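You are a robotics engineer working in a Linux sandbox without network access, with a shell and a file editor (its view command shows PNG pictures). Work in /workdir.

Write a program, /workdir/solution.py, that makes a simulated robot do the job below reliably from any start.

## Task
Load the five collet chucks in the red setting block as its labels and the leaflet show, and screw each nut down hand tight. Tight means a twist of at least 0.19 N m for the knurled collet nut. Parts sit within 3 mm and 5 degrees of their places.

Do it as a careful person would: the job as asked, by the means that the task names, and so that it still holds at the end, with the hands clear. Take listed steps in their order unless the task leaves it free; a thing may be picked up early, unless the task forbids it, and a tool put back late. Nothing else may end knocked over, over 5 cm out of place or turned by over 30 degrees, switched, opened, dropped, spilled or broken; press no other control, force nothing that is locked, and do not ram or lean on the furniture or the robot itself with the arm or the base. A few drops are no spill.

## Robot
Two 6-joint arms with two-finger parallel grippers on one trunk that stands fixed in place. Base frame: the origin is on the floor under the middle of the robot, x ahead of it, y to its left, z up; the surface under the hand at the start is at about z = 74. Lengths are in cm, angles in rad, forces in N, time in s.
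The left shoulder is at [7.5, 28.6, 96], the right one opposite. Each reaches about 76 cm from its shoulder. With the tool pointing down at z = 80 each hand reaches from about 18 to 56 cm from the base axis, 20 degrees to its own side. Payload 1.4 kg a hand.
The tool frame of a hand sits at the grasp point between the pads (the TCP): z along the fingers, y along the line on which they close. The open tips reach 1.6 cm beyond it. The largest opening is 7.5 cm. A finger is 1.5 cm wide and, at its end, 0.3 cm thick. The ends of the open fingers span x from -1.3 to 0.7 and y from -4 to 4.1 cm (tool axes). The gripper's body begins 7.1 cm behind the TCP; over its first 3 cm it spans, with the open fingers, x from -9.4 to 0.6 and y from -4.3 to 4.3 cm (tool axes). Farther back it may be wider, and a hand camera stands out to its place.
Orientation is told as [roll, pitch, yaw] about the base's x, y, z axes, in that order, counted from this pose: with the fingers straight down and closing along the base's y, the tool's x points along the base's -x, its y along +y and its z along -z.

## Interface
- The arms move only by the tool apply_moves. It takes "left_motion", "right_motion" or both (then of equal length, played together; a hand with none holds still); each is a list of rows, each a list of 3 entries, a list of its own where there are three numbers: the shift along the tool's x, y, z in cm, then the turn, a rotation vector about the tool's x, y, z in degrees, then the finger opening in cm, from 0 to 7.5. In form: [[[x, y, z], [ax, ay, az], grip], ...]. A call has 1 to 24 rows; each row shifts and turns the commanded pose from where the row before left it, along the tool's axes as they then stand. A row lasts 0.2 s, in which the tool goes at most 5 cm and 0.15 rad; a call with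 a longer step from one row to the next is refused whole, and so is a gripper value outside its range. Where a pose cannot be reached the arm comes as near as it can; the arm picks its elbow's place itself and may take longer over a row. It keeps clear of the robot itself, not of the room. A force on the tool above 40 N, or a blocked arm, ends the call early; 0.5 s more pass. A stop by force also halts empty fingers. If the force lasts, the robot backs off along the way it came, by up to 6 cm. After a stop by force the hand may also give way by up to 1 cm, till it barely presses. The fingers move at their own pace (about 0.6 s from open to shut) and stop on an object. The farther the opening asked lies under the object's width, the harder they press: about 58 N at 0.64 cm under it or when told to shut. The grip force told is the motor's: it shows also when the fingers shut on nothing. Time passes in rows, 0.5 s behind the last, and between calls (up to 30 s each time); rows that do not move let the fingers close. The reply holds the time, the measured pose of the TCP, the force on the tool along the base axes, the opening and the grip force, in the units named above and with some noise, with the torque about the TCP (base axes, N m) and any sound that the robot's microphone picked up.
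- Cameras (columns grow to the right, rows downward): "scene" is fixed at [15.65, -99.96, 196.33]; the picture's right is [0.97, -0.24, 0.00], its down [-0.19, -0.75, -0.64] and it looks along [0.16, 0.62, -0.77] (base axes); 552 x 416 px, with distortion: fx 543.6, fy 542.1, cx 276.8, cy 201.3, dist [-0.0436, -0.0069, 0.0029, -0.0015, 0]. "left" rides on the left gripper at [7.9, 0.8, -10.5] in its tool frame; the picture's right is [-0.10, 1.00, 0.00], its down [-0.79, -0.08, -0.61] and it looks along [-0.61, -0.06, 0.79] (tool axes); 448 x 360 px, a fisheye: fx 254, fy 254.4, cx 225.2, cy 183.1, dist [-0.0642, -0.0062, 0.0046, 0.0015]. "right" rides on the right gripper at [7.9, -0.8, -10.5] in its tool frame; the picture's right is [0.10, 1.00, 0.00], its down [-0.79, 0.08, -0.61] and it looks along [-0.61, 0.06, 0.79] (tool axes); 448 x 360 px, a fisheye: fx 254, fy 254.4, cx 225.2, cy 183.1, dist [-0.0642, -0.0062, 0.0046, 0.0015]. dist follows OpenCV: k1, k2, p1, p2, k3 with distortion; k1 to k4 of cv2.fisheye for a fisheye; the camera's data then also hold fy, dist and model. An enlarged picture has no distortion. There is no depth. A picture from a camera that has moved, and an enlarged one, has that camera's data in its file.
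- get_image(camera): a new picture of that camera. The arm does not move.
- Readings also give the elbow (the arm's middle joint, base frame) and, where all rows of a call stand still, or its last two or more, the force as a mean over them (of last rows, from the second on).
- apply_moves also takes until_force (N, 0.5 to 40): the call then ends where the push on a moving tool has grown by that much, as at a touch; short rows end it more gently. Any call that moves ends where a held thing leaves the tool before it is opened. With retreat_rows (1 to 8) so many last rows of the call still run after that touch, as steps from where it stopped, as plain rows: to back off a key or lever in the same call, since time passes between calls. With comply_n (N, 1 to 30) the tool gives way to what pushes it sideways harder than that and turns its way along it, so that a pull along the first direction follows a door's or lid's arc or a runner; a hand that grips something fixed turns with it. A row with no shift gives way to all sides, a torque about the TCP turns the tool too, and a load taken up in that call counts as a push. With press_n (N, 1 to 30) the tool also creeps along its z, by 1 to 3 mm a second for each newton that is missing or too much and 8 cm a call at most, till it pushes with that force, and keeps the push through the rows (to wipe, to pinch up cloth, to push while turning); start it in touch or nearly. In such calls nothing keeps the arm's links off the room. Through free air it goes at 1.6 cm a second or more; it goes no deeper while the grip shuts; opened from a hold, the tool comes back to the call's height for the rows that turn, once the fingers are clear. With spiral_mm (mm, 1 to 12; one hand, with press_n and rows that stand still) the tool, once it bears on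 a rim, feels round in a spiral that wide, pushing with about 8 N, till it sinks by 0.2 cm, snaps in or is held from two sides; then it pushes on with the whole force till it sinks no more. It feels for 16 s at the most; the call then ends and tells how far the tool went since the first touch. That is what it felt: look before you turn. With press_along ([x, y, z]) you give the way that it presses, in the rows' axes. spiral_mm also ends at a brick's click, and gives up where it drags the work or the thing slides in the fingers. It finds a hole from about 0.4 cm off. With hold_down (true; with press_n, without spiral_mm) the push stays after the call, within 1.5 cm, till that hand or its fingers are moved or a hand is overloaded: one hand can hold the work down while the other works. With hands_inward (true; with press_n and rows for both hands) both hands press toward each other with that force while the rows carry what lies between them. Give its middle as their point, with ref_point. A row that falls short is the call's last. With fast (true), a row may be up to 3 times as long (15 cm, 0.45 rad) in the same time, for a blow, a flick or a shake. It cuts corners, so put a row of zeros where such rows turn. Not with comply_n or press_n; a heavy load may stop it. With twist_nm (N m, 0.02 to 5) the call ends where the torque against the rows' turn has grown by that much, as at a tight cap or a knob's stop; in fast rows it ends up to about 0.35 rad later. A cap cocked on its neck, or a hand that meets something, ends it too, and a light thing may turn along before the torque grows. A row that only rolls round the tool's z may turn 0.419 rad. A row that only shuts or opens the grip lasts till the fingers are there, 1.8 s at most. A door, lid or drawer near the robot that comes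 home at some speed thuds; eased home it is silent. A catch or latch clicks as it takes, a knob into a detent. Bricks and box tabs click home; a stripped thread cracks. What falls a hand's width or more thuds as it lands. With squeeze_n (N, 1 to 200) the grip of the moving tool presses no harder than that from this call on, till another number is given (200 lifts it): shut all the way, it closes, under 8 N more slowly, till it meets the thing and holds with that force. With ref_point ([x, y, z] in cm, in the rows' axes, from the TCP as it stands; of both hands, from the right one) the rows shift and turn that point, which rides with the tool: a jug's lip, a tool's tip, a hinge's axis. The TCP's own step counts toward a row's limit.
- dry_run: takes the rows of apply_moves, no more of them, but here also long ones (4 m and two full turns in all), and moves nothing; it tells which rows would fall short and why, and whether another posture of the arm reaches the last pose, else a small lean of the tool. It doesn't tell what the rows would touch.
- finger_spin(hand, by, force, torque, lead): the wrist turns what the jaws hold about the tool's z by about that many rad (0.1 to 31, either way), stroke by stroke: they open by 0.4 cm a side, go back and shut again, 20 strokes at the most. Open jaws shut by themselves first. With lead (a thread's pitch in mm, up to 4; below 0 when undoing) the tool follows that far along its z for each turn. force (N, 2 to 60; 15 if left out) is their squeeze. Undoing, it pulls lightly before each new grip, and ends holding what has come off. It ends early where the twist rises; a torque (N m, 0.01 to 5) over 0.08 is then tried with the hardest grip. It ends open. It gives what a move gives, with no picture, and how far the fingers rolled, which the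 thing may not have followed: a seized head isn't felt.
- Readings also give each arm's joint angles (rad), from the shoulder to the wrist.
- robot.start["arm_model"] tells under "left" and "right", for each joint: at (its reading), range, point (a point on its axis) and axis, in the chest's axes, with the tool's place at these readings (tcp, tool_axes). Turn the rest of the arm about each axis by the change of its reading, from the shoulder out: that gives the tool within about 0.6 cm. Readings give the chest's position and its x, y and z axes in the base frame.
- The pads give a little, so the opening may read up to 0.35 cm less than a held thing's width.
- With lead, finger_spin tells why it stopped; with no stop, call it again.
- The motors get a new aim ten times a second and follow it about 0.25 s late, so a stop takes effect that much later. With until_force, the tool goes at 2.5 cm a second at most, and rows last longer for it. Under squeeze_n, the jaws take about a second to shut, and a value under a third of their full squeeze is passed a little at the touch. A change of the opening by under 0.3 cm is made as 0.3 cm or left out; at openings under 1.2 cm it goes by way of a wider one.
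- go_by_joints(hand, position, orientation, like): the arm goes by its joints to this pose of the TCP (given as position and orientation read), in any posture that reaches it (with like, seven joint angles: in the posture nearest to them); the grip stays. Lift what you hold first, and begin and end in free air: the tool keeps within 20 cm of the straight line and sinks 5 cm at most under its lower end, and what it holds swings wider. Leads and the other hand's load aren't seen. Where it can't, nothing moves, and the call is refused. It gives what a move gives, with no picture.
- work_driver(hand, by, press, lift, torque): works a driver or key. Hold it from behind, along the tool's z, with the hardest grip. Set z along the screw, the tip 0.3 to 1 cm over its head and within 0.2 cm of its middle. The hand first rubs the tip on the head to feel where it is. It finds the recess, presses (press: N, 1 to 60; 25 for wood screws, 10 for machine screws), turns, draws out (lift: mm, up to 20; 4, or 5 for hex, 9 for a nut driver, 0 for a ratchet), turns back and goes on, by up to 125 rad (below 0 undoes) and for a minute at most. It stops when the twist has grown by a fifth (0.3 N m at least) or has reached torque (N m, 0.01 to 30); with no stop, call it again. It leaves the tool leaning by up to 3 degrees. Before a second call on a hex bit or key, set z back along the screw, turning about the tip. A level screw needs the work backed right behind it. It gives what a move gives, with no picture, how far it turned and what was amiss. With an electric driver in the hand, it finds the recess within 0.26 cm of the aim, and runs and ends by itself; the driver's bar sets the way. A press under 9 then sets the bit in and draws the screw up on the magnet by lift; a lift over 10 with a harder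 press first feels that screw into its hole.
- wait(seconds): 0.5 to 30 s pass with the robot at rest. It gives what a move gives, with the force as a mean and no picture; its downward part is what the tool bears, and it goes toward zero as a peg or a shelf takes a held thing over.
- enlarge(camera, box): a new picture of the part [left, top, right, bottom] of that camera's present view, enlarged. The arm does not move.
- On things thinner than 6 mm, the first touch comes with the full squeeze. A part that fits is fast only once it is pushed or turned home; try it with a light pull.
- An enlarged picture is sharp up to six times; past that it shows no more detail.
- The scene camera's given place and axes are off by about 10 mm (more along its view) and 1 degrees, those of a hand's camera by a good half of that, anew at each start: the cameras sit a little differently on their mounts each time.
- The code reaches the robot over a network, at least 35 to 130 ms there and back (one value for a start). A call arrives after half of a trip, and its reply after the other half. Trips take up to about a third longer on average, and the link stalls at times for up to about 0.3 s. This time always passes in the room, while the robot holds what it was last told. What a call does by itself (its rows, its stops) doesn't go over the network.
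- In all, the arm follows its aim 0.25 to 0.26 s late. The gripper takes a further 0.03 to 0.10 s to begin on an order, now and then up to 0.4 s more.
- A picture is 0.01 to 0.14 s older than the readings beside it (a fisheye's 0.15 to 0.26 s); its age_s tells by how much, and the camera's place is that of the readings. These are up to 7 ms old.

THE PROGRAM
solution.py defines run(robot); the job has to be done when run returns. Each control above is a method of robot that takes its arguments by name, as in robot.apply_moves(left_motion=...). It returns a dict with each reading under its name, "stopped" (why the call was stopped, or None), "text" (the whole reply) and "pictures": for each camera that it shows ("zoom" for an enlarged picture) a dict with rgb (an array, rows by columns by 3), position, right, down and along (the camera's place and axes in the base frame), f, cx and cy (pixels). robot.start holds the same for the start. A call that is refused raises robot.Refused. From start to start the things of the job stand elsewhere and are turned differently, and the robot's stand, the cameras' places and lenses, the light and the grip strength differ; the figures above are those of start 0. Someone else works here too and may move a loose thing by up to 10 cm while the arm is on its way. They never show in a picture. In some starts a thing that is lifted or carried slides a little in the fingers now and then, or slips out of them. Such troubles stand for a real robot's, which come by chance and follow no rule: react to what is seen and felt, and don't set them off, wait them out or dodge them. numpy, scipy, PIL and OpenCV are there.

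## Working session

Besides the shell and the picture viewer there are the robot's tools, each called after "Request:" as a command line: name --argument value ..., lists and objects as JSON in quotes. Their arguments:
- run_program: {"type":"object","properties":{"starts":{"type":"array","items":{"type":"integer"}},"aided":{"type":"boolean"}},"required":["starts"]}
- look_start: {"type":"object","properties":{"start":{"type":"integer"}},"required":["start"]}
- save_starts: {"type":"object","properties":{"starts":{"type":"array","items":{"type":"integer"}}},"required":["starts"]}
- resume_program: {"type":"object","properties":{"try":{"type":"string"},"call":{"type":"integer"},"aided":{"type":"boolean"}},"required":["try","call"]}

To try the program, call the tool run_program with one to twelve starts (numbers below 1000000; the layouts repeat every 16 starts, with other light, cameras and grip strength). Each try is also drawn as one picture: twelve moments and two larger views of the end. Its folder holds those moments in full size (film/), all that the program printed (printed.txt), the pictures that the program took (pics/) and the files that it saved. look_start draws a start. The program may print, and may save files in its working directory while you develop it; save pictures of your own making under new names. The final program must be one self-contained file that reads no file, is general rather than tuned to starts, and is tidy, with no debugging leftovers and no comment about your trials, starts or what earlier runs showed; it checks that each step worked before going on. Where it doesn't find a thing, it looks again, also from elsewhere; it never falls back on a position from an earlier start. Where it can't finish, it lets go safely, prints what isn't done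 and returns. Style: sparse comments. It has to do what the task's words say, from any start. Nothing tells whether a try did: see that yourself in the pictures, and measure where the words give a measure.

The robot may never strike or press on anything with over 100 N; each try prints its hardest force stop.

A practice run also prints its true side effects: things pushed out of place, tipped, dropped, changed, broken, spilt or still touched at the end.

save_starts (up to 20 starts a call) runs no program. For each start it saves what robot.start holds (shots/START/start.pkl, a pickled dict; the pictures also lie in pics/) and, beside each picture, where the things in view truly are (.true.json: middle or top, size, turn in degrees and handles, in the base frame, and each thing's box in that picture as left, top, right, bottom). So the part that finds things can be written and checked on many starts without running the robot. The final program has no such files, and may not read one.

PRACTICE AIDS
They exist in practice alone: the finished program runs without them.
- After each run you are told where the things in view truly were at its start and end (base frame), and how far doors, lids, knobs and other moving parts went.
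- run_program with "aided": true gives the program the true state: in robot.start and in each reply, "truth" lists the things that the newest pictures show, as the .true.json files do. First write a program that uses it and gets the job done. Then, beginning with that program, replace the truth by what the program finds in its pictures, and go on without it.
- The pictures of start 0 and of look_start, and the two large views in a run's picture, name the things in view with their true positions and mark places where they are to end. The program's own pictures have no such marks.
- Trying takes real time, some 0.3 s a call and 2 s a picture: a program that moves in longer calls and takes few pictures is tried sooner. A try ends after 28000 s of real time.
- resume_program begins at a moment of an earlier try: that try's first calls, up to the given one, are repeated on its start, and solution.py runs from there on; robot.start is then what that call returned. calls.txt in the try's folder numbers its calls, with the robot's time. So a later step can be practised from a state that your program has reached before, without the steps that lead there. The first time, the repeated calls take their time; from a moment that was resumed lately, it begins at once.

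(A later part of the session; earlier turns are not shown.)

```bash
cd /workdir/dev; ls; ls ../keep; wc -l src/*; grep -n "SURE" src/*; ls ../runs | tail -15
```

```text
__pycache__
build.py
calls.py
e1.py
e2.py
e3.py
e4.py
e5.py
e6.py
ed.py
fb.sh
fitk.py
fitk2.py
g1.py
g2.py
g3.py
g4.py
g5.py
harness.py
kin0.py
linkfit.py
m.py
mock.py
par.sh
pick_survey.py
prep.py
q.py
q2.py
q3.py
q4.py
q4b.py
q5.py
q6.py
q7.py
q8.py
q9.py
sfm.py
sol.py
src
st.py
t_all.py
t_cache.py
t_cal.py
t_fb.py
t_find.py
t_fr.py
t_insp.py
t_plan.py
top.py
util.py
x_common.py
x_data.py
x_eng.py
x_fine.py
x_geo.py
x_phys1.py
x_phys2.py
x_run.py
x_survey.py
x_test.py
bench16.npy
bench17.npy
bench18.npy
bench19.npy
bench20.npy
bench21.npy
bench22.npy
bench23.npy
bench24.npy
bench25.npy
bench26.npy
bench27.npy
bench28.npy
bench29.npy
bench30.npy
bench31.npy
bench99.npy
src_ctx10a
src_ctx11a
src_ctx12a
src_ctx6
src_ctx7
src_ctx9a
world0.pkl
world11.pkl
world13.pkl
world16.pkl
world17.pkl
world18.pkl
world19.pkl
world20.pkl
world21.pkl
world22.pkl
world23.pkl
world24.pkl
world25.pkl
world26.pkl
world27.pkl
world28.pkl
world29.pkl
world30.pkl
world31.pkl
world4.pkl
world7.pkl
world9.pkl
world99.pkl
   127 src/00_head.py
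   130 src/10_arm.py
    62 src/20_view.py
   147 src/22_shape.py
    57 src/24_parts.py
    74 src/26_hand.py
   192 src/30_calib.py
   129 src/35_fit.py
   464 src/40_find.py
    85 src/44_route.py
   214 src/45_plan.py
    96 src/50_body.py
    17 src/60_survey.py
    95 src/65_hands.py
   319 src/70_handle.py
   361 src/80_job.py
  2569 total
src/40_find.py:9:CELL, SURE = 0.3, 0.45
src/40_find.py:412:    def choose(rated, least=SURE):
src/40_find.py:424:        choose(find_in_stand(evidence, stand, sizes), 0.3 if len(sizes) == len(SIZES) else SURE)
024_start79
024_start88
024_start89
025_start100
025_start101
025_start102
025_start103
025_start104
025_start106
025_start107
025_start108
025_start109
025_start110
025_start111
025_start99
```

```bash
cd /workdir/dev; cat src/80_job.py
```

```text
# ---------------------------------------------------------------- the job

CLUTTER = Thing("clutter", Shape(boxes=[span((15, 90), 80, (BENCH, BENCH + 4))]), frame())
PITCH, NUT_TRAVEL, NUT_TURN, PRESS = 0.15, 0.62, 26.0, 5.5


class Station:
    """A pocket of the block, and the parts that are in it."""

    def __init__(self, block, pocket, size):
        self.block, self.size, self.parts, self.turned = block, size, {}, 0.0
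        self.done, self.doubted = set(), set()
        self.base = block.pose @ frame(pos=np.r_[pocket, 0.75])

    def needs(self, kind):
        return kind, self.size * (kind in ("collet", "cutter"))

    def doubt(self, kind):
        """Has a finished step checked once more."""
        if kind in self.done - self.doubted:
            self.done.remove(kind)
            self.doubted.add(kind)

    def seat(self, kind):
        holder, height, mouth, drop = {"chuck": (None, 0, 6.9, 0.85), "collet": ("chuck", 10.25, 2.28, 1.2),
                                       "cutter": ("collet", 10.25, 3.66, 0.8),
                                       "nut": ("chuck", 12.35, CUTTERS[self.size].length - 2.1, 0)}[kind]
        return Seat(shifted(self.base, height * Z), self.parts.get(holder, self.block), mouth, drop)


class Job(Handler):
    def __init__(self, robot):
        super().__init__(robot)
        self.stations, self.prepared = [], set()
        self.mishaps = (Trouble, robot.Refused, ValueError, cv2.error)

    def loose(self, kind):
        return [t for t in self.resting() if t.kind == kind and all(t is not s.parts.get(kind) for s in self.stations)]

    def missing(self):
        wanted = Counter(station.needs(kind) for station in self.stations for kind in KINDS)
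        return list((wanted - Counter((thing.kind, thing.size) for thing in self.things)).elements())

    def survey(self, poses):
        """Pictures of the whole bench from both hands, taken from high above it."""
        views = []
        for pair in zip(poses, poses[::-1]):
            for arm in self.arms:
                arm.assume_free()
            self.drive({arm: [own_side(arm, q)] for arm, q in zip(self.arms, pair)})
            views += [Body.look(self, arm) for arm in self.arms]
        return views

    def get_bearings(self):
        """Looks over the bench, and again from other places if the block is not made out."""
        right = self.arms[1]
        self.drive({right: [own_side(right, PARK)]})
        for poses in (SURVEY, SURVEY[::-1] + [0, -0.08, 0, 0.08, 0.1, 0], SURVEY + [0, -0.08, 0, 0.08, -0.1, 0]):
            views = self.survey(poses)
            with contextlib.suppress(*self.mishaps):
                self.make_out(views)
                self.find_all(views)
            if self.stations:
                return
        raise Trouble("the setting block cannot be made out")

    def make_out(self, views):
        """Learns the arms' errors and finds the fixtures and the block's labels."""
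        tracks, tips, cloud = calibrate(views, self.arms)
        for arm in self.arms:
            balance(views, arm)
        self.things = find_fixtures(Evidence(views), cloud)
        level(views, self.arms, tracks, tips, [thing for thing in self.things if thing.kind in FIXTURES])
        evidence, block = Evidence(views), self.things[0]
        self.bench = bench_outline(evidence)
        self.stations = [Station(block, pocket, size) for pocket, size in zip(POCKETS, read_labels(evidence, block))]

    def find_all(self, views):
        """Finds the missing parts in pictures of the whole bench, and looks closer where these leave doubt."""
        evidence = Evidence(views, self.resting(), self.bench)
        sure, doubtful = find_parts(evidence, self.missing())
        self.things += sure
        self.note("found", [], [], sure, "doubtful", doubtful, "missing", self.missing())
        spots = [thing.middle for thing in doubtful[:2]] + leftovers(evidence, self.searched) if self.missing() else []
        seen = []
        for spot in spots:
            if self.missing() and len(seen) < 8 and all(norm(spot - other) > 7 for other in seen):
                seen.append(spot)
                self.inspect(spot)
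        self.searched += seen

    def inspect(self, spot):
        """Looks for missing parts round a spot, from three sides."""
        views, arms = [], sorted(self.arms, key=lambda arm: -arm.side * spot[1])
        for arm in [arms[0], arms[0], arms[int(abs(spot[1]) < 20)], arms[0]]:
            arm.grip = 7.5
            if len(views) < 3 and self.watch(arm, ring(spot, 3, [1.5]), [view.eye for view in views], [CLUTTER], steep=1.1, far=25):
                views.append(self.look(arm))
        sure, doubtful = find_parts(Evidence(views, self.resting(), self.bench, spot[:2], 18), self.missing())
        self.things += sure
        self.note("inspect", views, sure + doubtful, spot, sure, [t.rating for t in sure], doubtful, [t.rating for t in doubtful])

    def sweep(self):
        """Looks over the whole bench again."""
        views = []
        for arm in self.arms:
            arm.grip = 7.5
            self.park(self.other(arm))
            for q in own_side(arm, SURVEY):
                if clearance(*arm_balls(arm, q, hand_balls(7.5)), self.in_the_way(arm), 3.0) > 2.0 and self.travel(arm, q):
                    views.append(self.look(arm))
        for old in [thing for thing in self.things[1:] if thing.kind in FIXTURES]:
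            others = [thing for thing in self.things if thing.kind in PAINT and thing is not old]
            if fit(old, best_views(old, views, self.things, 8), leeway((0.3, 0.3, 0), 0, 0.01), 0.6, blockers=self.things) < 0.6 * old.rating:
                old.pose = (find_fixture(old.kind, Evidence(views), others) or old).pose
        self.find_all(views)

    def search(self, kind):
        """Looks where parts were last seen, and then everywhere."""
        while self.hints and self.missing():
            self.inspect(self.hints.pop())
        self.hints = []
        if any(other == kind for other, _ in self.missing()):
            self.sweep()
        if not self.loose(kind):
            raise NotFound(f"a {kind} is not to be found")

    def deliver(self, arm, seat, station=None):
        part = arm.load
        self.put(arm, seat, station.parts["cutter"] if station and part.kind == "nut" else None)
        if station:
            station.parts[part.kind] = part
        elif self.recheck(part, self.look_at(arm, part.corners, 2.0), 0.4, 1.0) < 0.5:
            self.lose(part)

    def transfer(self, move, station=None):
        self.note("MOVE", [], [], move.part, move.arm, move.cost, "to", station and station.size, move.seat.place[:3, 3], move.grip[2, 3], np.degrees(np.arccos(-move.grip[2, 2])))
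        self.pick(move)
        try:
            self.deliver(move.arm, move.seat, station)
        except Jam:
            if station:
                station.doubt(KINDS[KINDS.index(move.part.kind) - 1])
            raise

    def fetch(self, part, stations):
        """Brings a part from an awkward place to a better one, if there is a way."""
        planner, seats = self.planner(), [s.seat(part.kind) for s in stations if s.needs(part.kind)[1] == part.size]
        move = planner.relay(part, seats) or planner.relay(part, seats, True)
        if move:
            self.transfer(move)
        return bool(move)

    def fetch_early(self, stage):
        """Brings forward the parts that will be out of reach once the block has been filled up to their turn."""
        if self.missing() and stage != KINDS[0]:
            self.sweep()
        things = [thing for thing in self.things if thing.kind in PAINT]
        for kind in KINDS:
            planner = Planner(self.arms, things, self.bench)
            for part in self.loose(kind) if KINDS.index(kind) > KINDS.index(stage) and kind != "cutter" else ():
                if planner.least_take(part) > AWKWARD:
                    self.fetch(part, self.stations)
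            things = things + [new_part(*s.needs(kind), s.seat(kind).pose()) for s in self.stations]

    def place_next(self, kind, stations):
        """Puts the handiest part of this kind in, or moves it to a better place first."""
        planner, parts = self.planner(), self.loose(kind)
        if not parts or self.hints:
            return self.search(kind)
        moves = {(part, station): planner.move(part, station.seat(kind))
                 for part in parts for station in stations if station.needs(kind)[1] == part.size}
        table = [[min(moves[part, station].cost, 12) if (part, station) in moves else NEVER for station in stations] for part in parts]
        pairs = sorted(((parts[i], stations[j]) for i, j in zip(*linear_sum_assignment(table))), key=lambda pair: moves[pair].cost)
        options = [(moves[pairs[0]], pairs[0][1])]
        for tight, (part, station) in itertools.product((False, True), pairs):
            if min(move.cost for move, _ in options) > (3 * AWKWARD if tight or len(options) > 1 else AWKWARD + 2 * self.whim):
                relay = planner.relay(part, [s.seat(kind) for s in stations if (part, s) in moves][:3], tight)
                options += [(relay, None)] * bool(relay)
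                options += [(planner.move(part, station.seat(kind), True), station)] if tight and kind in ("chuck", "cutter") else []
        move, station = min(options, key=lambda option: option[0].cost)
        if move.cost < NEVER:
            return self.transfer(move, station)
        part = pairs[0][0]
        neighbours = [t for other in KINDS for t in self.loose(other) if t is not part and norm(t.middle - part.middle) < 14]
        if not any(self.fetch(t, self.stations) for t in sorted(neighbours, key=lambda t: part.distance(t.middle)) if t.kind != "cutter"):
            self.lose(part)
            raise Trouble(f"no hand can take the {kind}")

    def gone(self, station, part):
        del station.parts[part.kind]
        self.lose(part)
        return Trouble(f"the {part.kind} is not in its seat")

    def engage(self, station):
        """Presses on a chuck and turns it until its slots drop over the keys; if it catches on one, it is rocked."""
        chuck, seat, angle = station.parts["chuck"], station.seat("chuck"), -2.9
        for attempt in range(8):
            height = self.locate(chuck, seat)
            if height is None:
                raise self.gone(station, chuck)
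            chuck.pose = seat.pose(seat.drop * (height > HOME))
            if height <= HOME and (attempt or "chuck" not in station.doubted):
                return
            arm, foot, stroke = self.surround(chuck, angle, chuck)
            width, arm.lever = arm.grip, carry(inverse(arm.tool), [foot])[0]
            self.set_grip(arm, 0, squeeze_n=40)
            self.slide(arm, arm.tool, weight=-PRESS)
            top = arm.tool[2, 3]
            turned, caught = self.twist(arm, foot, stroke, 0.3)
            for rock in np.clip(turned, -0.35, 0.35) * np.array([-1, 1, -1]) if caught and abs(turned) > 0.1 else ():
                if arm.tool[2, 3] > top - 0.65:
                    self.slide(arm, arm.tool, weight=-PRESS)
                    self.twist(arm, foot, rock, 0.1)
            angle = -angle if caught else angle
            self.let_go(arm, width)
        raise Trouble("the chuck does not drop over the keys")

    def tighten(self, station):
        """Screws a nut down, slowly towards the end, until the torque stops two strokes in a row."""
        nut, seat = station.parts["nut"], station.seat("nut")
        height = self.locate(nut, seat)
        if height is None:
            station.turned = 0.0
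            raise self.gone(station, nut)
        nut.pose = seat.pose(max(min(height, 0) - 0.1, -NUT_TRAVEL))
        arm, foot, longest = self.surround(nut, -2.05, seat.holder)
        start, width, stops = arm.tool, arm.grip, 0
        limit = max(station.turned, NUT_TURN) + 12
        while stops < 2 and station.turned < limit:
            loose = 0 if stops else NUT_TURN - 2.5 - station.turned
            stroke, speed = max(longest, -max(loose, 0.88)), 0.7 if loose > 0.88 else 0.3
            self.set_grip(arm, 0, squeeze_n=32 if loose > 0.88 else 200)
            before, station.turned = station.turned, station.turned - stroke
            turned, stopped = self.twist(arm, foot, stroke, speed, -0.1 * stroke)
            stops, station.turned = (stops + 1 if turned > -0.7 else 1) * stopped, before - turned
            self.set_grip(arm, width)
            if stops < 2:
                sunk = max(PITCH * turned / (2 * np.pi), seat.place[2, 3] - NUT_TRAVEL - nut.foot[2])
                start, nut.pose = shifted(start, sunk * Z), shifted(nut.pose, sunk * Z)
                way = [swung(start, about(Z, t * turned), foot) for t in np.linspace(1, 0, 12)[1:]]
                self.drive({arm: arm.inverse(np.array(way))[0]}, fresh=True)
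        self.let_go(arm, width)
        height, full = self.locate(nut, seat), station.turned > NUT_TURN - 4
        self.note("tightened", [], [], stops, station.turned / 2 / np.pi, height)
        if stops < 2 or height is None or height > (-0.25 if full else -0.42) or not (full or self.whim):
            raise Trouble("the nut is not down tight")

    def finish(self, kind, station):
        """Brings a part that has been put in home, and checks it."""
        part, seat = station.parts[kind], station.seat(kind)
        if kind == "chuck":
            self.engage(station)
        elif kind == "nut":
            self.tighten(station)
        else:
            height = self.locate(part, seat)
            if height is None:
                raise self.gone(station, part)
            if height > HOME:
                del station.parts[kind]
                raise Trouble(f"the {kind} is not home")
            part.pose = seat.pose()
        station.done.add(kind)

    def set_aside(self, arm):
        """Puts the held part where its grip allows: a chuck in any free pocket, else back in its holder or on the bench."""
        part = arm.load
        options = [(0, seat, None) for seat in self.planner().rests(part, 30)]
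        options += [(-5 if part.origin.holder else 3, part.origin, None)] if part.origin else []
        if part.kind == "chuck" and not self.whim:
            options += [(-9, station.seat("chuck"), station) for station in self.stations if "chuck" not in station.parts]
        if not options:
            raise Trouble(f"there is no room for the {part.kind}")
        _, seat, station = min(options, key=lambda o: o[0] + self.way_in(arm, o[1])[0] + 3 * self.whim * RNG.random())
        self.note("ASIDE", [], [], part, station and station.size, seat.place[:3, 3], self.way_in(arm, seat)[0])
        self.deliver(arm, seat, station)

    def recover(self):
        """Frees both hands after a step has failed."""
        self.wait()
        for arm in self.arms:
            arm.assume_free()
            if arm.load and abs(arm.load.distance(arm.tool[:3, 3] + arm.width / 2 * arm.tool[:3, 1])) < 2 and arm.width > 0.35:
                balls = part_balls(arm.load, arm.load.pose)
                if clearance(balls[:, :3], balls[:, 3], self.resting(), 1.0) < 0.5:
                    with contextlib.suppress(Trouble):
                        self.slide(arm, shifted(arm.tool, lift_for(arm.load, self.resting()) * Z), 0.3)
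                self.set_aside(arm)
            elif arm.grip == 0:
                if arm.load:
                    self.lose(arm.load)
                arm.load, arm.weight = None, 0.0
                arm.assume_free()
                self.let_go(arm, max(arm.width, 1.0) + SPARE)

    def step(self, kind, stations):
        """Does the next thing that a step of the leaflet needs; tells whether a pocket is through with it."""
        if any(arm.load or arm.grip == 0 for arm in self.arms):
            self.recover()
        begun = [station for station in stations if kind in station.parts]
        if begun:
            self.finish(kind, begun[0])
        elif kind not in self.prepared:
            self.fetch_early(kind)
            self.prepared.add(kind)
        else:
            self.place_next(kind, stations)
        return bool(begun)

    def suspects(self, trouble):
        """The loose parts that may have been taken for something that they are not."""
        if isinstance(trouble, NotFound):
            return [part for kind in KINDS for part in self.loose(kind) if part.rating < 0.62]
        return self.loose(trouble.kind) if isinstance(trouble, MixUp) else []

    def load(self):
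        """Does each step of the leaflet at all five pockets before the next one."""
        failures = 0
        for _ in range(200):
            kind = next((kind for kind in KINDS for station in self.stations if kind not in station.done), None)
            if not kind:
                return
            try:
                if self.step(kind, [station for station in self.stations if kind not in station.done]):
                    failures = self.whim = 0
            except self.mishaps as trouble:
                self.note("TROUBLE", [], [], trouble)
                for part in self.suspects(trouble):
                    self.lose(part)
                failures += 3 if isinstance(trouble, NotFound) else 1
                self.whim = 0.5 * (failures - 1)
                if failures > 2:
                    self.prepared.add(kind)
                if failures > 8:
                    raise Trouble(trouble) from None
            self.save()
        raise Trouble("the parts cannot all be put in")

    def wind_up(self):
        """Puts down what is still held, and takes the hands away from the work."""
        for step in (self.recover, self.recover, *(functools.partial(self.park, arm) for arm in self.arms)):
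            try:
                step()
            except self.mishaps as trouble:
                print("While clearing the hands:", trouble)

    def work(self):
        try:
            if not self.stations:
                self.get_bearings()
            self.load()
        except self.mishaps as trouble:
            print("Stopped:", trouble)
        self.wind_up()
        undone = [f"{kind} for {station.size} mm" for kind in KINDS for station in self.stations if kind not in station.done]
        print("Not done: " + (", ".join(undone) or "the whole job") if undone or not self.stations else "All five chucks are loaded and tight.")


def run(robot):
    Job(robot).work()
```

```bash
cd /workdir/dev; cat src/70_handle.py
```

```text
# ---------------------------------------------------------------- picking up, putting in and turning

HOVER, PAD_GIVE, TWIST = 0.45, 0.135, 0.35
WITHIN = {"chuck": 0.3, "collet": 0.13, "cutter": 0.08, "nut": 0.11}
WELL_MET = {"chuck": 0.55, "collet": 0.65, "cutter": 0.72, "nut": 0.55}
# Heights at which a part may sit on its holder, each with its likely tilt and a handicap.
PERCHES = {"chuck": [(0, 0.006, 0), (0.75, 0.012, 0), (0.68, 0.035, 0)], "collet": [(0, 0.012, 0), (1.2, 0.012, 0.08), (2, 0.03, 0.08)],
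           "cutter": [(0, 0.012, 0), (0.8, 0.012, 0.08)], "nut": [(height, 0.012, 0) for height in (0, -0.3, -0.62, 0.3)]}
HOME = 0.4


def ring(centre, radius, heights):
    return np.vstack([centre + radius * about(Z, np.arange(6) * np.pi / 3)[..., 0] + height * Z for height in heights])


def lined_up(arm, goal):
    """The tool's pose that puts the held part's foot and axis where the goal has them."""
    lean = turn_between(arm.load.axis, goal[:3, 2])
    tool = swung(arm.tool, lean, arm.load.foot) if norm(turn_vector(lean)) > 0.015 else arm.tool
    return shifted(tool, goal[:3, 3] - arm.load.foot)


def best_fit(part, poses, views, free, reach, **options):
    """Fits a part from each of these poses and keeps the best."""
    trials, options["blockers"] = [part.at(pose) for pose in poses], [t for t in options["blockers"] if t is not part]
    for trial in trials:
        trial.rating = fit(trial, views, free, reach, **options)
    best = max(trials, key=lambda trial: trial.rating)
    part.pose = best.pose
    return best.rating


def refit(part, likely, others, views, free, reach, enough, **options):
    """Fits a part from its likely poses; if too few edges are met, other poses get their chance."""
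    met = best_fit(part, likely, views, free, reach, **options)
    if met < enough:
        first, better = part.pose, best_fit(part, others, views, free, 0.7, **options)
        part.pose, met = (part.pose, better) if better > met + 0.04 else (first, met)
    return met


class Handler(Hands):
    def __init__(self, robot):
        super().__init__(robot)
        self.bench, self.hints, self.searched, self.whim = None, [], [], 0.0

    def planner(self):
        return Planner(self.arms, self.resting(), self.bench, self.whim)

    def lose(self, part):
        """Forgets where a part is, but keeps the place to look at first."""
        self.hints.append(np.r_[part.middle[:2], BENCH + 2])
        self.things.remove(part)
        self.searched = []

    def near(self, move, later=()):
        """Brings the open hand near to its grip and takes a picture of the part."""
        tool, move.arm.grip = move.part.pose @ move.grip, move.width + SPARE
        self.go(move.arm, backed(tool, BACK), [tool, *later])
        return self.look_at(move.arm, move.part.corners, 1.5)

    def recheck(self, part, view, shift, reach):
        """Fits a resting part to a picture; gives the share of its edges that were met."""
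        poses = [part.pose]
        if part.kind == "chuck" and not part.upright:
            poses += [pose for pose in chuck_rests(part.middle, heading(part.axis)) if pose[:3, 2] @ part.axis < 0.995]
        around = [shifted(part.pose, by) for radius in (0.5, 1.2) for by in ring(0, radius, [0])]
        return refit(part, poses, around, [view], freedom(part, shift, shift / 6), reach, 0.6, blockers=self.resting() + [TRUNK])

    def line_up(self, arm, tool):
        """Brings the open fingers to just short of a part."""
        if norm(gap(backed(tool, 3.2), arm.tool)[:3]) > 0.25:
            self.settle(arm, backed(tool, 3.2), 0.2, 0.3)

    def close_in(self, arm, tool):
        self.line_up(arm, tool)
        self.settle(arm, backed(tool, 1.2), 0.3, 0.2, 2)
        self.settle(arm, tool, 0.14, 0.1, 2)
        off = gap(tool, arm.tool)[:3]
        if off[2] < -0.5 or norm(off) > 1.0:
            self.slide(arm, backed(arm.tool, BACK), 0.3, fresh=True)
            raise Trouble("the fingers do not get round the part")

    def let_go(self, arm, width):
        """Takes the strain off the arm, opens the hand and backs away."""
        self.slide(arm, arm.tool, weight=0.0, fresh=True)
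        self.set_grip(arm, width)
        arm.load = None
        self.slide(arm, backed(arm.tool, BACK), 0.3)

    def verify(self, move, view, lift):
        """Makes sure from close by that a part is where and what it was taken for; gives how far it was off."""
        part, before, blockers = move.part, move.part.at(move.part.pose), self.resting(move.part) + [TRUNK]
        if len(Probes(part, view, part.middle, blockers, 220).uv) < 30:
            return 0.0
        met = self.recheck(part, view, 0.25, 0.7)
        self.note("pregrasp", [view], [part], met, part.foot - before.foot)
        if met < 0.45 or norm(part.middle - before.middle) > 1.8:
            self.lose(part)
            raise Trouble(f"the {part.kind} is not where it was")
        if part.kind == "collet" and not ring_agrees(part, view, blockers):
            raise MixUp(part)
        tools, widths = (part.pose @ move.grip)[None], np.array([move.width])
        if norm(part.foot - before.foot) > 0.6 and tool_costs(move.arm, tools, widths, lift, blockers, -0.5) >= NEVER:
            raise Trouble(f"the {part.kind} needs another grip")
        return norm(part.middle - before.middle)

    def grasp(self, move):
        """Shuts the fingers on a part and works out how it sits in them."""
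        arm, part, square = move.arm, move.part, min(move.width, 2 * move.part.shape.radius)
        self.set_grip(arm, 0, squeeze_n=200)
        self.note("closed", [], [], arm.width, move.width, gap(part.pose @ move.grip, arm.tool))
        if not square - 0.5 < arm.width < move.width + 0.25:
            self.let_go(arm, max(move.width, arm.width) + SPARE)
            self.lose(part)
            raise Trouble(f"the {part.kind} is not between the fingers")
        if part.kind == "cutter" and abs(arm.width + PAD_GIVE - square) > 0.085 and self.whim < 1:
            self.let_go(arm, move.width + SPARE)
            raise MixUp(part)
        hold, arm.slant = inverse(arm.tool) @ part.pose, abs(move.grip[2, 1])
        centre = carry(hold, [move.height * Z])[0]
        askew = np.clip((arm.width + 0.1 - square) / (move.width - square), 0, 1) if move.width > square + 0.05 else 0
        hold = swung(hold, turn_between(hold[:3, 2], unit(hold[:3, 2] * [1, askew, 1])), centre)
        arm.hold = arm.first_hold = shifted(hold, -centre[1] * Y)
        arm.load, arm.pivot, arm.lever = part, centre * [1, 0, 1], carry(arm.hold, [CHUCK_CENTRE * Z])[0]

    def pick(self, move):
        arm, part = move.arm, move.part
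        lift = lift_for(part, self.resting(part))
        self.verify(move, self.near(move, [shifted(part.pose @ move.grip, lift * Z)]), lift)
        for _ in range(3):
            self.line_up(arm, part.pose @ move.grip)
            if self.verify(move, self.look_at(arm, part.corners, 1.5), lift) < 0.35:
                break
        holder = next((t for t in self.things if t.kind in ("rack", "stand") and t.distance(part.point(0, 0, 1)) < 0), None)
        if holder:
            part.origin = Seat(part.pose, holder, holder.bounds[1][2] - part.foot[2], 0.5)
        elif lift <= 2:
            part.origin = Seat(part.pose)
        self.close_in(arm, part.pose @ move.grip)
        if part.kind == "cutter" and not part.upright:
            self.slide(arm, shifted(arm.tool, -0.7 * Z), 0.1)
        self.grasp(move)
        if part.kind == "chuck":
            self.slide(arm, shifted(arm.tool, 0.2 * Z), weight=CHUCK_WEIGHT)
        self.slide(arm, shifted(arm.tool, lift * Z), 0.3)
        for rack in (thing for thing in self.things if thing.kind == "rack" and not part.upright):
            self.draw_out(arm, rack)
        if swing_costs(part.kind, part.pose, move.height):
            self.hoist(arm)

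    def draw_out(self, arm, rack):
        """Shifts and turns a lying part that has just been lifted until it is out from under the rack's top."""
        load, tool = part_balls(arm.load, arm.hold), arm.tool
        if clearance(carry(tool, load[:, :3]), load[:, 3], [rack], 1.0) > 0.2:
            return
        steps = np.linspace(0, 1, 9)[:, None, None] * RNG.normal(0, [2, 2, 0.3], (300, 3))
        ways = frame(about(Z, steps[..., 2]) @ tool[:3, :3], tool[:3, 3] + steps * [1, 1, 0])
        (q, room), points, things = arm.inverse(ways), carry(ways, load[:, :3]), self.in_the_way(arm)
        checks = [10 * room, clearance(*arm_balls(arm, q, hand_balls(arm.width)), things, 1.0),
                  clearance(points, load[:, 3], [t for t in things if t is not rack] + [Thing("ends", RACK_ENDS, rack.pose)], 1.0)]
        free = np.cumprod(np.all([check > min(check[0, 0] - 0.1, 0.4) for check in checks], axis=0), axis=0)
        score = clearance(points, load[:, 3], [rack], 0.8) - 0.1 * norm(steps * [1, 1, 6])
        step, way = np.unravel_index(np.where(free, score, -NEVER).argmax(), free.shape)
        self.note("draw", [], [], score[0, 0], score[step, way] + 0.1 * norm(steps[step, way] * [1, 1, 6]), steps[step, way])
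        self.slide(arm, ways[step, way])

    def hoist(self, arm):
        """Lifts a chuck till it has room to swing down in the fingers, and sees how it hangs."""
        way = shifted(arm.tool, np.outer(np.arange(1, 10), Z))
        q, room = arm.inverse(way)
        free = np.cumprod((room > 0.03) & (clearance(*arm_balls(arm, q, self.balls(arm)), self.in_the_way(arm), 1.0) > 0)).sum()
        if free:
            self.slide(arm, way[free - 1], 0.4)
        self.check_hold(arm, [self.look_at(arm, arm.load.corners, 2.5)], 0.7)

    def check_hold(self, arm, views, reach, strict=False):
        """Fits the held part to pictures, as it may have slid or swung in the fingers."""
        part, start, axes, pivot = arm.load, arm.load.pose, arm.tool[:3, :3], carry(arm.tool, [arm.pivot])[0]
        free = leeway((0.25, 0.1, 0.25), (0.012 + arm.slant / 2, 0.05), 0.012, axes)
        most, sight = 8 if part.kind == "chuck" else 2, unit(part.middle - arm.camera()[:3, 3])
        others = [shifted(swung(start, about(axes[:, 1], 0.15 * swing), pivot), -slid * Z)
                  for swing in range(-most, most + 1) for slid in (0, 0.8, 1.6) if abs(swing) < 5 or not slid]
        others += [shifted(start, by * sight) for by in (-1.5, -0.7, 0.7, 1.5) if len(views) > 1]
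        met = refit(part, [start], others, views, free, reach, WELL_MET[part.kind] + 0.1 * strict, blockers=self.things, centre=pivot)
        self.note("hold", views, [part], met, part.foot - start[:3, 3], np.degrees(gap(start, part.pose)[3:]))
        part.pose = part.pose if met > 0.3 else start
        arm.hold = inverse(arm.tool) @ part.pose
        arm.lever = carry(arm.hold, [CHUCK_CENTRE * Z])[0]

    def way_in(self, arm, seat):
        """The cost of putting the held part in a seat, the tool's pose there and the height from which it comes down."""
        hold = arm.first_hold if arm.load.kind == "chuck" and not seat.holder else arm.hold
        table, things, lift = (inverse(hold)[None], np.array([arm.width])), self.resting() + [TRUNK], seat.mouth - seat.drop + HIGH_HOVER
        costs = grip_costs(arm, seat.pose(seat.drop), table, lift, things, True)[0]
        if costs.min() >= NEVER:
            costs = 5 + grip_costs(arm, seat.pose(seat.drop + 0.4), table, lift - 1.4, things, True)[0]
        low = seat.pose(seat.drop) @ SPINS[costs.argmin()] @ inverse(hold)
        return costs.min(), low, lift + max(BENCH - (low @ arm.hold)[2, 3], 0)

    def bring(self, arm, seat, unlike=()):
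        """Carries the held part to above a seat; the other hand's camera comes to watch."""
        part, (cost, low, lift) = arm.load, self.way_in(arm, seat)
        if cost >= NEVER:
            raise Trouble(f"the {part.kind} cannot be put there in this grip")
        later = [low, backed(low, BACK)]
        self.go(arm, shifted(low, lift * Z), later)
        if seat.holder:
            spots = ring(seat.pose(seat.mouth)[:3, 3], part.shape.radius * (part.kind != "chuck") + 0.3, (0.2, 1.4))
            keep_off = [thing for tool in later for thing in arm_things(arm, arm.inverse(tool)[0])]
            self.watch(self.other(arm), spots, [arm.camera()[:3, 3], *unlike], keep_off, steep=0.45)

    def steer(self, arm, goal, within, tries, speed=0.15):
        """Brings the held part to a pose by the readings, pushing only lightly; gives what it stays off by."""
        for _ in range(tries):
            self.slide(arm, lined_up(arm, goal), speed)
            off = arm.load.foot - goal[:3, 3]
            if norm(off[:2]) < within and abs(off[2]) < 0.2:
                break
        self.note("steer", [], [], _, off, np.degrees(turn_vector(turn_between(arm.load.axis, goal[:3, 2]))))
        return off

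    def aim(self, arm, guide, goal):
        """Lines the held part up above the thing that it is to meet, as both cameras see them."""
        part, within = arm.load, WITHIN[arm.load.kind]
        for attempt in range(5):
            spots = [part.foot, part.point(0, 0, min(part.shape.length, 8)), goal[:3, 3] - 2.5 * Z]
            views = [self.look_at(eye, spots, part.shape.radius + 0.8) for eye in self.arms]
            known = align(guide, views, self.things)
            self.note("guide", views, [guide], known)
            self.check_hold(arm, views, 0.3 if attempt else 0.7)
            off = part.foot - goal[:3, 3]
            if norm(off[:2]) < within * (1 + 0.1 * attempt) and abs(off[2]) < 0.3 and part.axis @ goal[:3, 2] > 0.9995:
                return
            self.steer(arm, goal, 0.8 * within, 3)

    def enter(self, arm, seat, guide):
        """Gets the held part's foot into the mouth of its seat; after two misses it is watched from elsewhere."""
        for attempt in range(6):
            if attempt in (2, 4):
                self.bring(arm, seat, [self.other(arm).camera()[:3, 3]])
            self.aim(arm, guide, seat.pose(seat.mouth + HOVER))
            off = self.steer(arm, seat.pose(seat.mouth - 0.6), 1.0, 2)
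            if off[2] < 0.35 and norm(off[:2]) < (1.5 if arm.load.kind == "chuck" else 0.5):
                return
            self.slide(arm, lined_up(arm, seat.pose(seat.mouth + 1.5)), fresh=True)
        raise Jam(f"the {arm.load.kind} does not go in")

    def put(self, arm, seat, guide=None):
        """Puts the held part into its seat or down on the bench, and lets go."""
        part = arm.load
        self.bring(arm, seat)
        if part.kind == "chuck" and not seat.holder:
            # The bench swings a drooping chuck back to how it was taken.
            arm.hold, part.pose = arm.first_hold, arm.tool @ arm.first_hold
        elif part.kind == "chuck" or not seat.holder:
            self.check_hold(arm, [self.look_at(eye, part.corners, 2.5) for eye in (self.arms if seat.holder else [arm])], 0.7, True)
            if part.axis @ seat.place[:3, 2] < 0.99:
                self.bring(arm, seat)
        if seat.holder:
            self.enter(arm, seat, guide or seat.holder)
        else:
            self.steer(arm, seat.pose(0.6), 0.5, 2, 0.25)
        if guide:
            self.steer(arm, seat.pose(0.8), 0.2, 1, 0.25)
            self.aim(arm, seat.holder, seat.pose(0.6))
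        elif part.foot[2] > seat.pose(seat.drop + 1.5)[2, 3]:
            self.steer(arm, seat.pose(seat.drop + 0.7), 0.2, 1, 0.25)
        self.steer(arm, seat.pose(seat.drop - 0.1), 1.0, 2)
        self.let_go(arm, arm.width + SPARE + 0.1)
        part.pose = seat.pose()

    def locate(self, part, seat):
        """Looks at a part on its holder with both cameras; gives its height above the seat, or None if it is not there."""
        height, blockers = None, self.resting(part)
        for again in range(3):
            views = [self.look_at(arm, part.at(seat.pose()).corners, 1.5) for arm in self.arms]
            known = align(seat.holder, views, self.things)
            trials = [part.at(seat.pose(perch[0])) for perch in PERCHES[part.kind]]
            for trial, (_, tilt, handicap) in zip(trials, PERCHES[part.kind]):
                trial.rating = fit(trial, views, leeway((0.08, 0.08, 0.1), tilt), 0.4, blockers=blockers) - handicap
            best = max(trials, key=lambda trial: trial.rating)
            self.note("locate", views, [best, seat.holder], known, best.rating, best.foot - seat.place[:3, 3], best.axis, [t.rating for t in trials])
            if best.rating > 0.42:
                height = best.foot[2] - seat.place[2, 3]
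                part.pose = seat.pose(height)
                if height < HOME or part.kind in ("chuck", "nut"):
                    break
            if again < 2:
                spots = ring(part.middle, part.shape.radius + 0.3, (0.5, 1.5))
                self.watch(self.arms[again], spots, [view.eye for view in views], steep=0.5)
        return height

    def surround(self, part, angle, holder):
        """Brings an open hand round a seated part so that it can turn it; gives the arm, the axis' foot and a stroke's angle."""
        move, stroke = self.planner().turn(part, angle)
        if move.cost >= NEVER:
            raise Trouble(f"no hand can turn the {part.kind}")
        tool = part.pose @ move.grip
        view = self.near(move, [swung(tool, about(Z, t * stroke), part.foot) for t in (0.25, 0.5, 0.75, 1)])
        eye = view.eye.copy()
        known = align(holder, [view], self.things)
        error = (view.eye - eye) * (known > 0.4)
        self.note("surround", [view], [holder, part], move.arm, move.cost, np.degrees(stroke), known, error)
        self.close_in(move.arm, shifted(tool, -error))
        return move.arm, part.foot - error, stroke

    def twist(self, arm, foot, angle, speed, sink=0.0):
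        """One stroke about an upright axis; gives how far it went and whether the torque stopped it."""
        start = arm.tool
        way = [shifted(swung(start, about(Z, t * angle), foot), -t * sink * Z) for t in np.linspace(0, 1, 15)[1:]]
        stopped = self.drive({arm: arm.inverse(np.array(way))[0]}, speed, twist_nm=TWIST)
        turned = wrap(turn_vector(arm.tool[:3, :3] @ start[:3, :3].T)[2] - angle / 2) + angle / 2
        self.note("twist", [], [], arm.width, np.degrees(angle), np.degrees(turned), arm.tool[2, 3] - start[2, 3], *self.feel(arm), stopped)
        if stopped and "torque" not in stopped:
            raise Trouble(stopped)
        return turned, bool(stopped)
```

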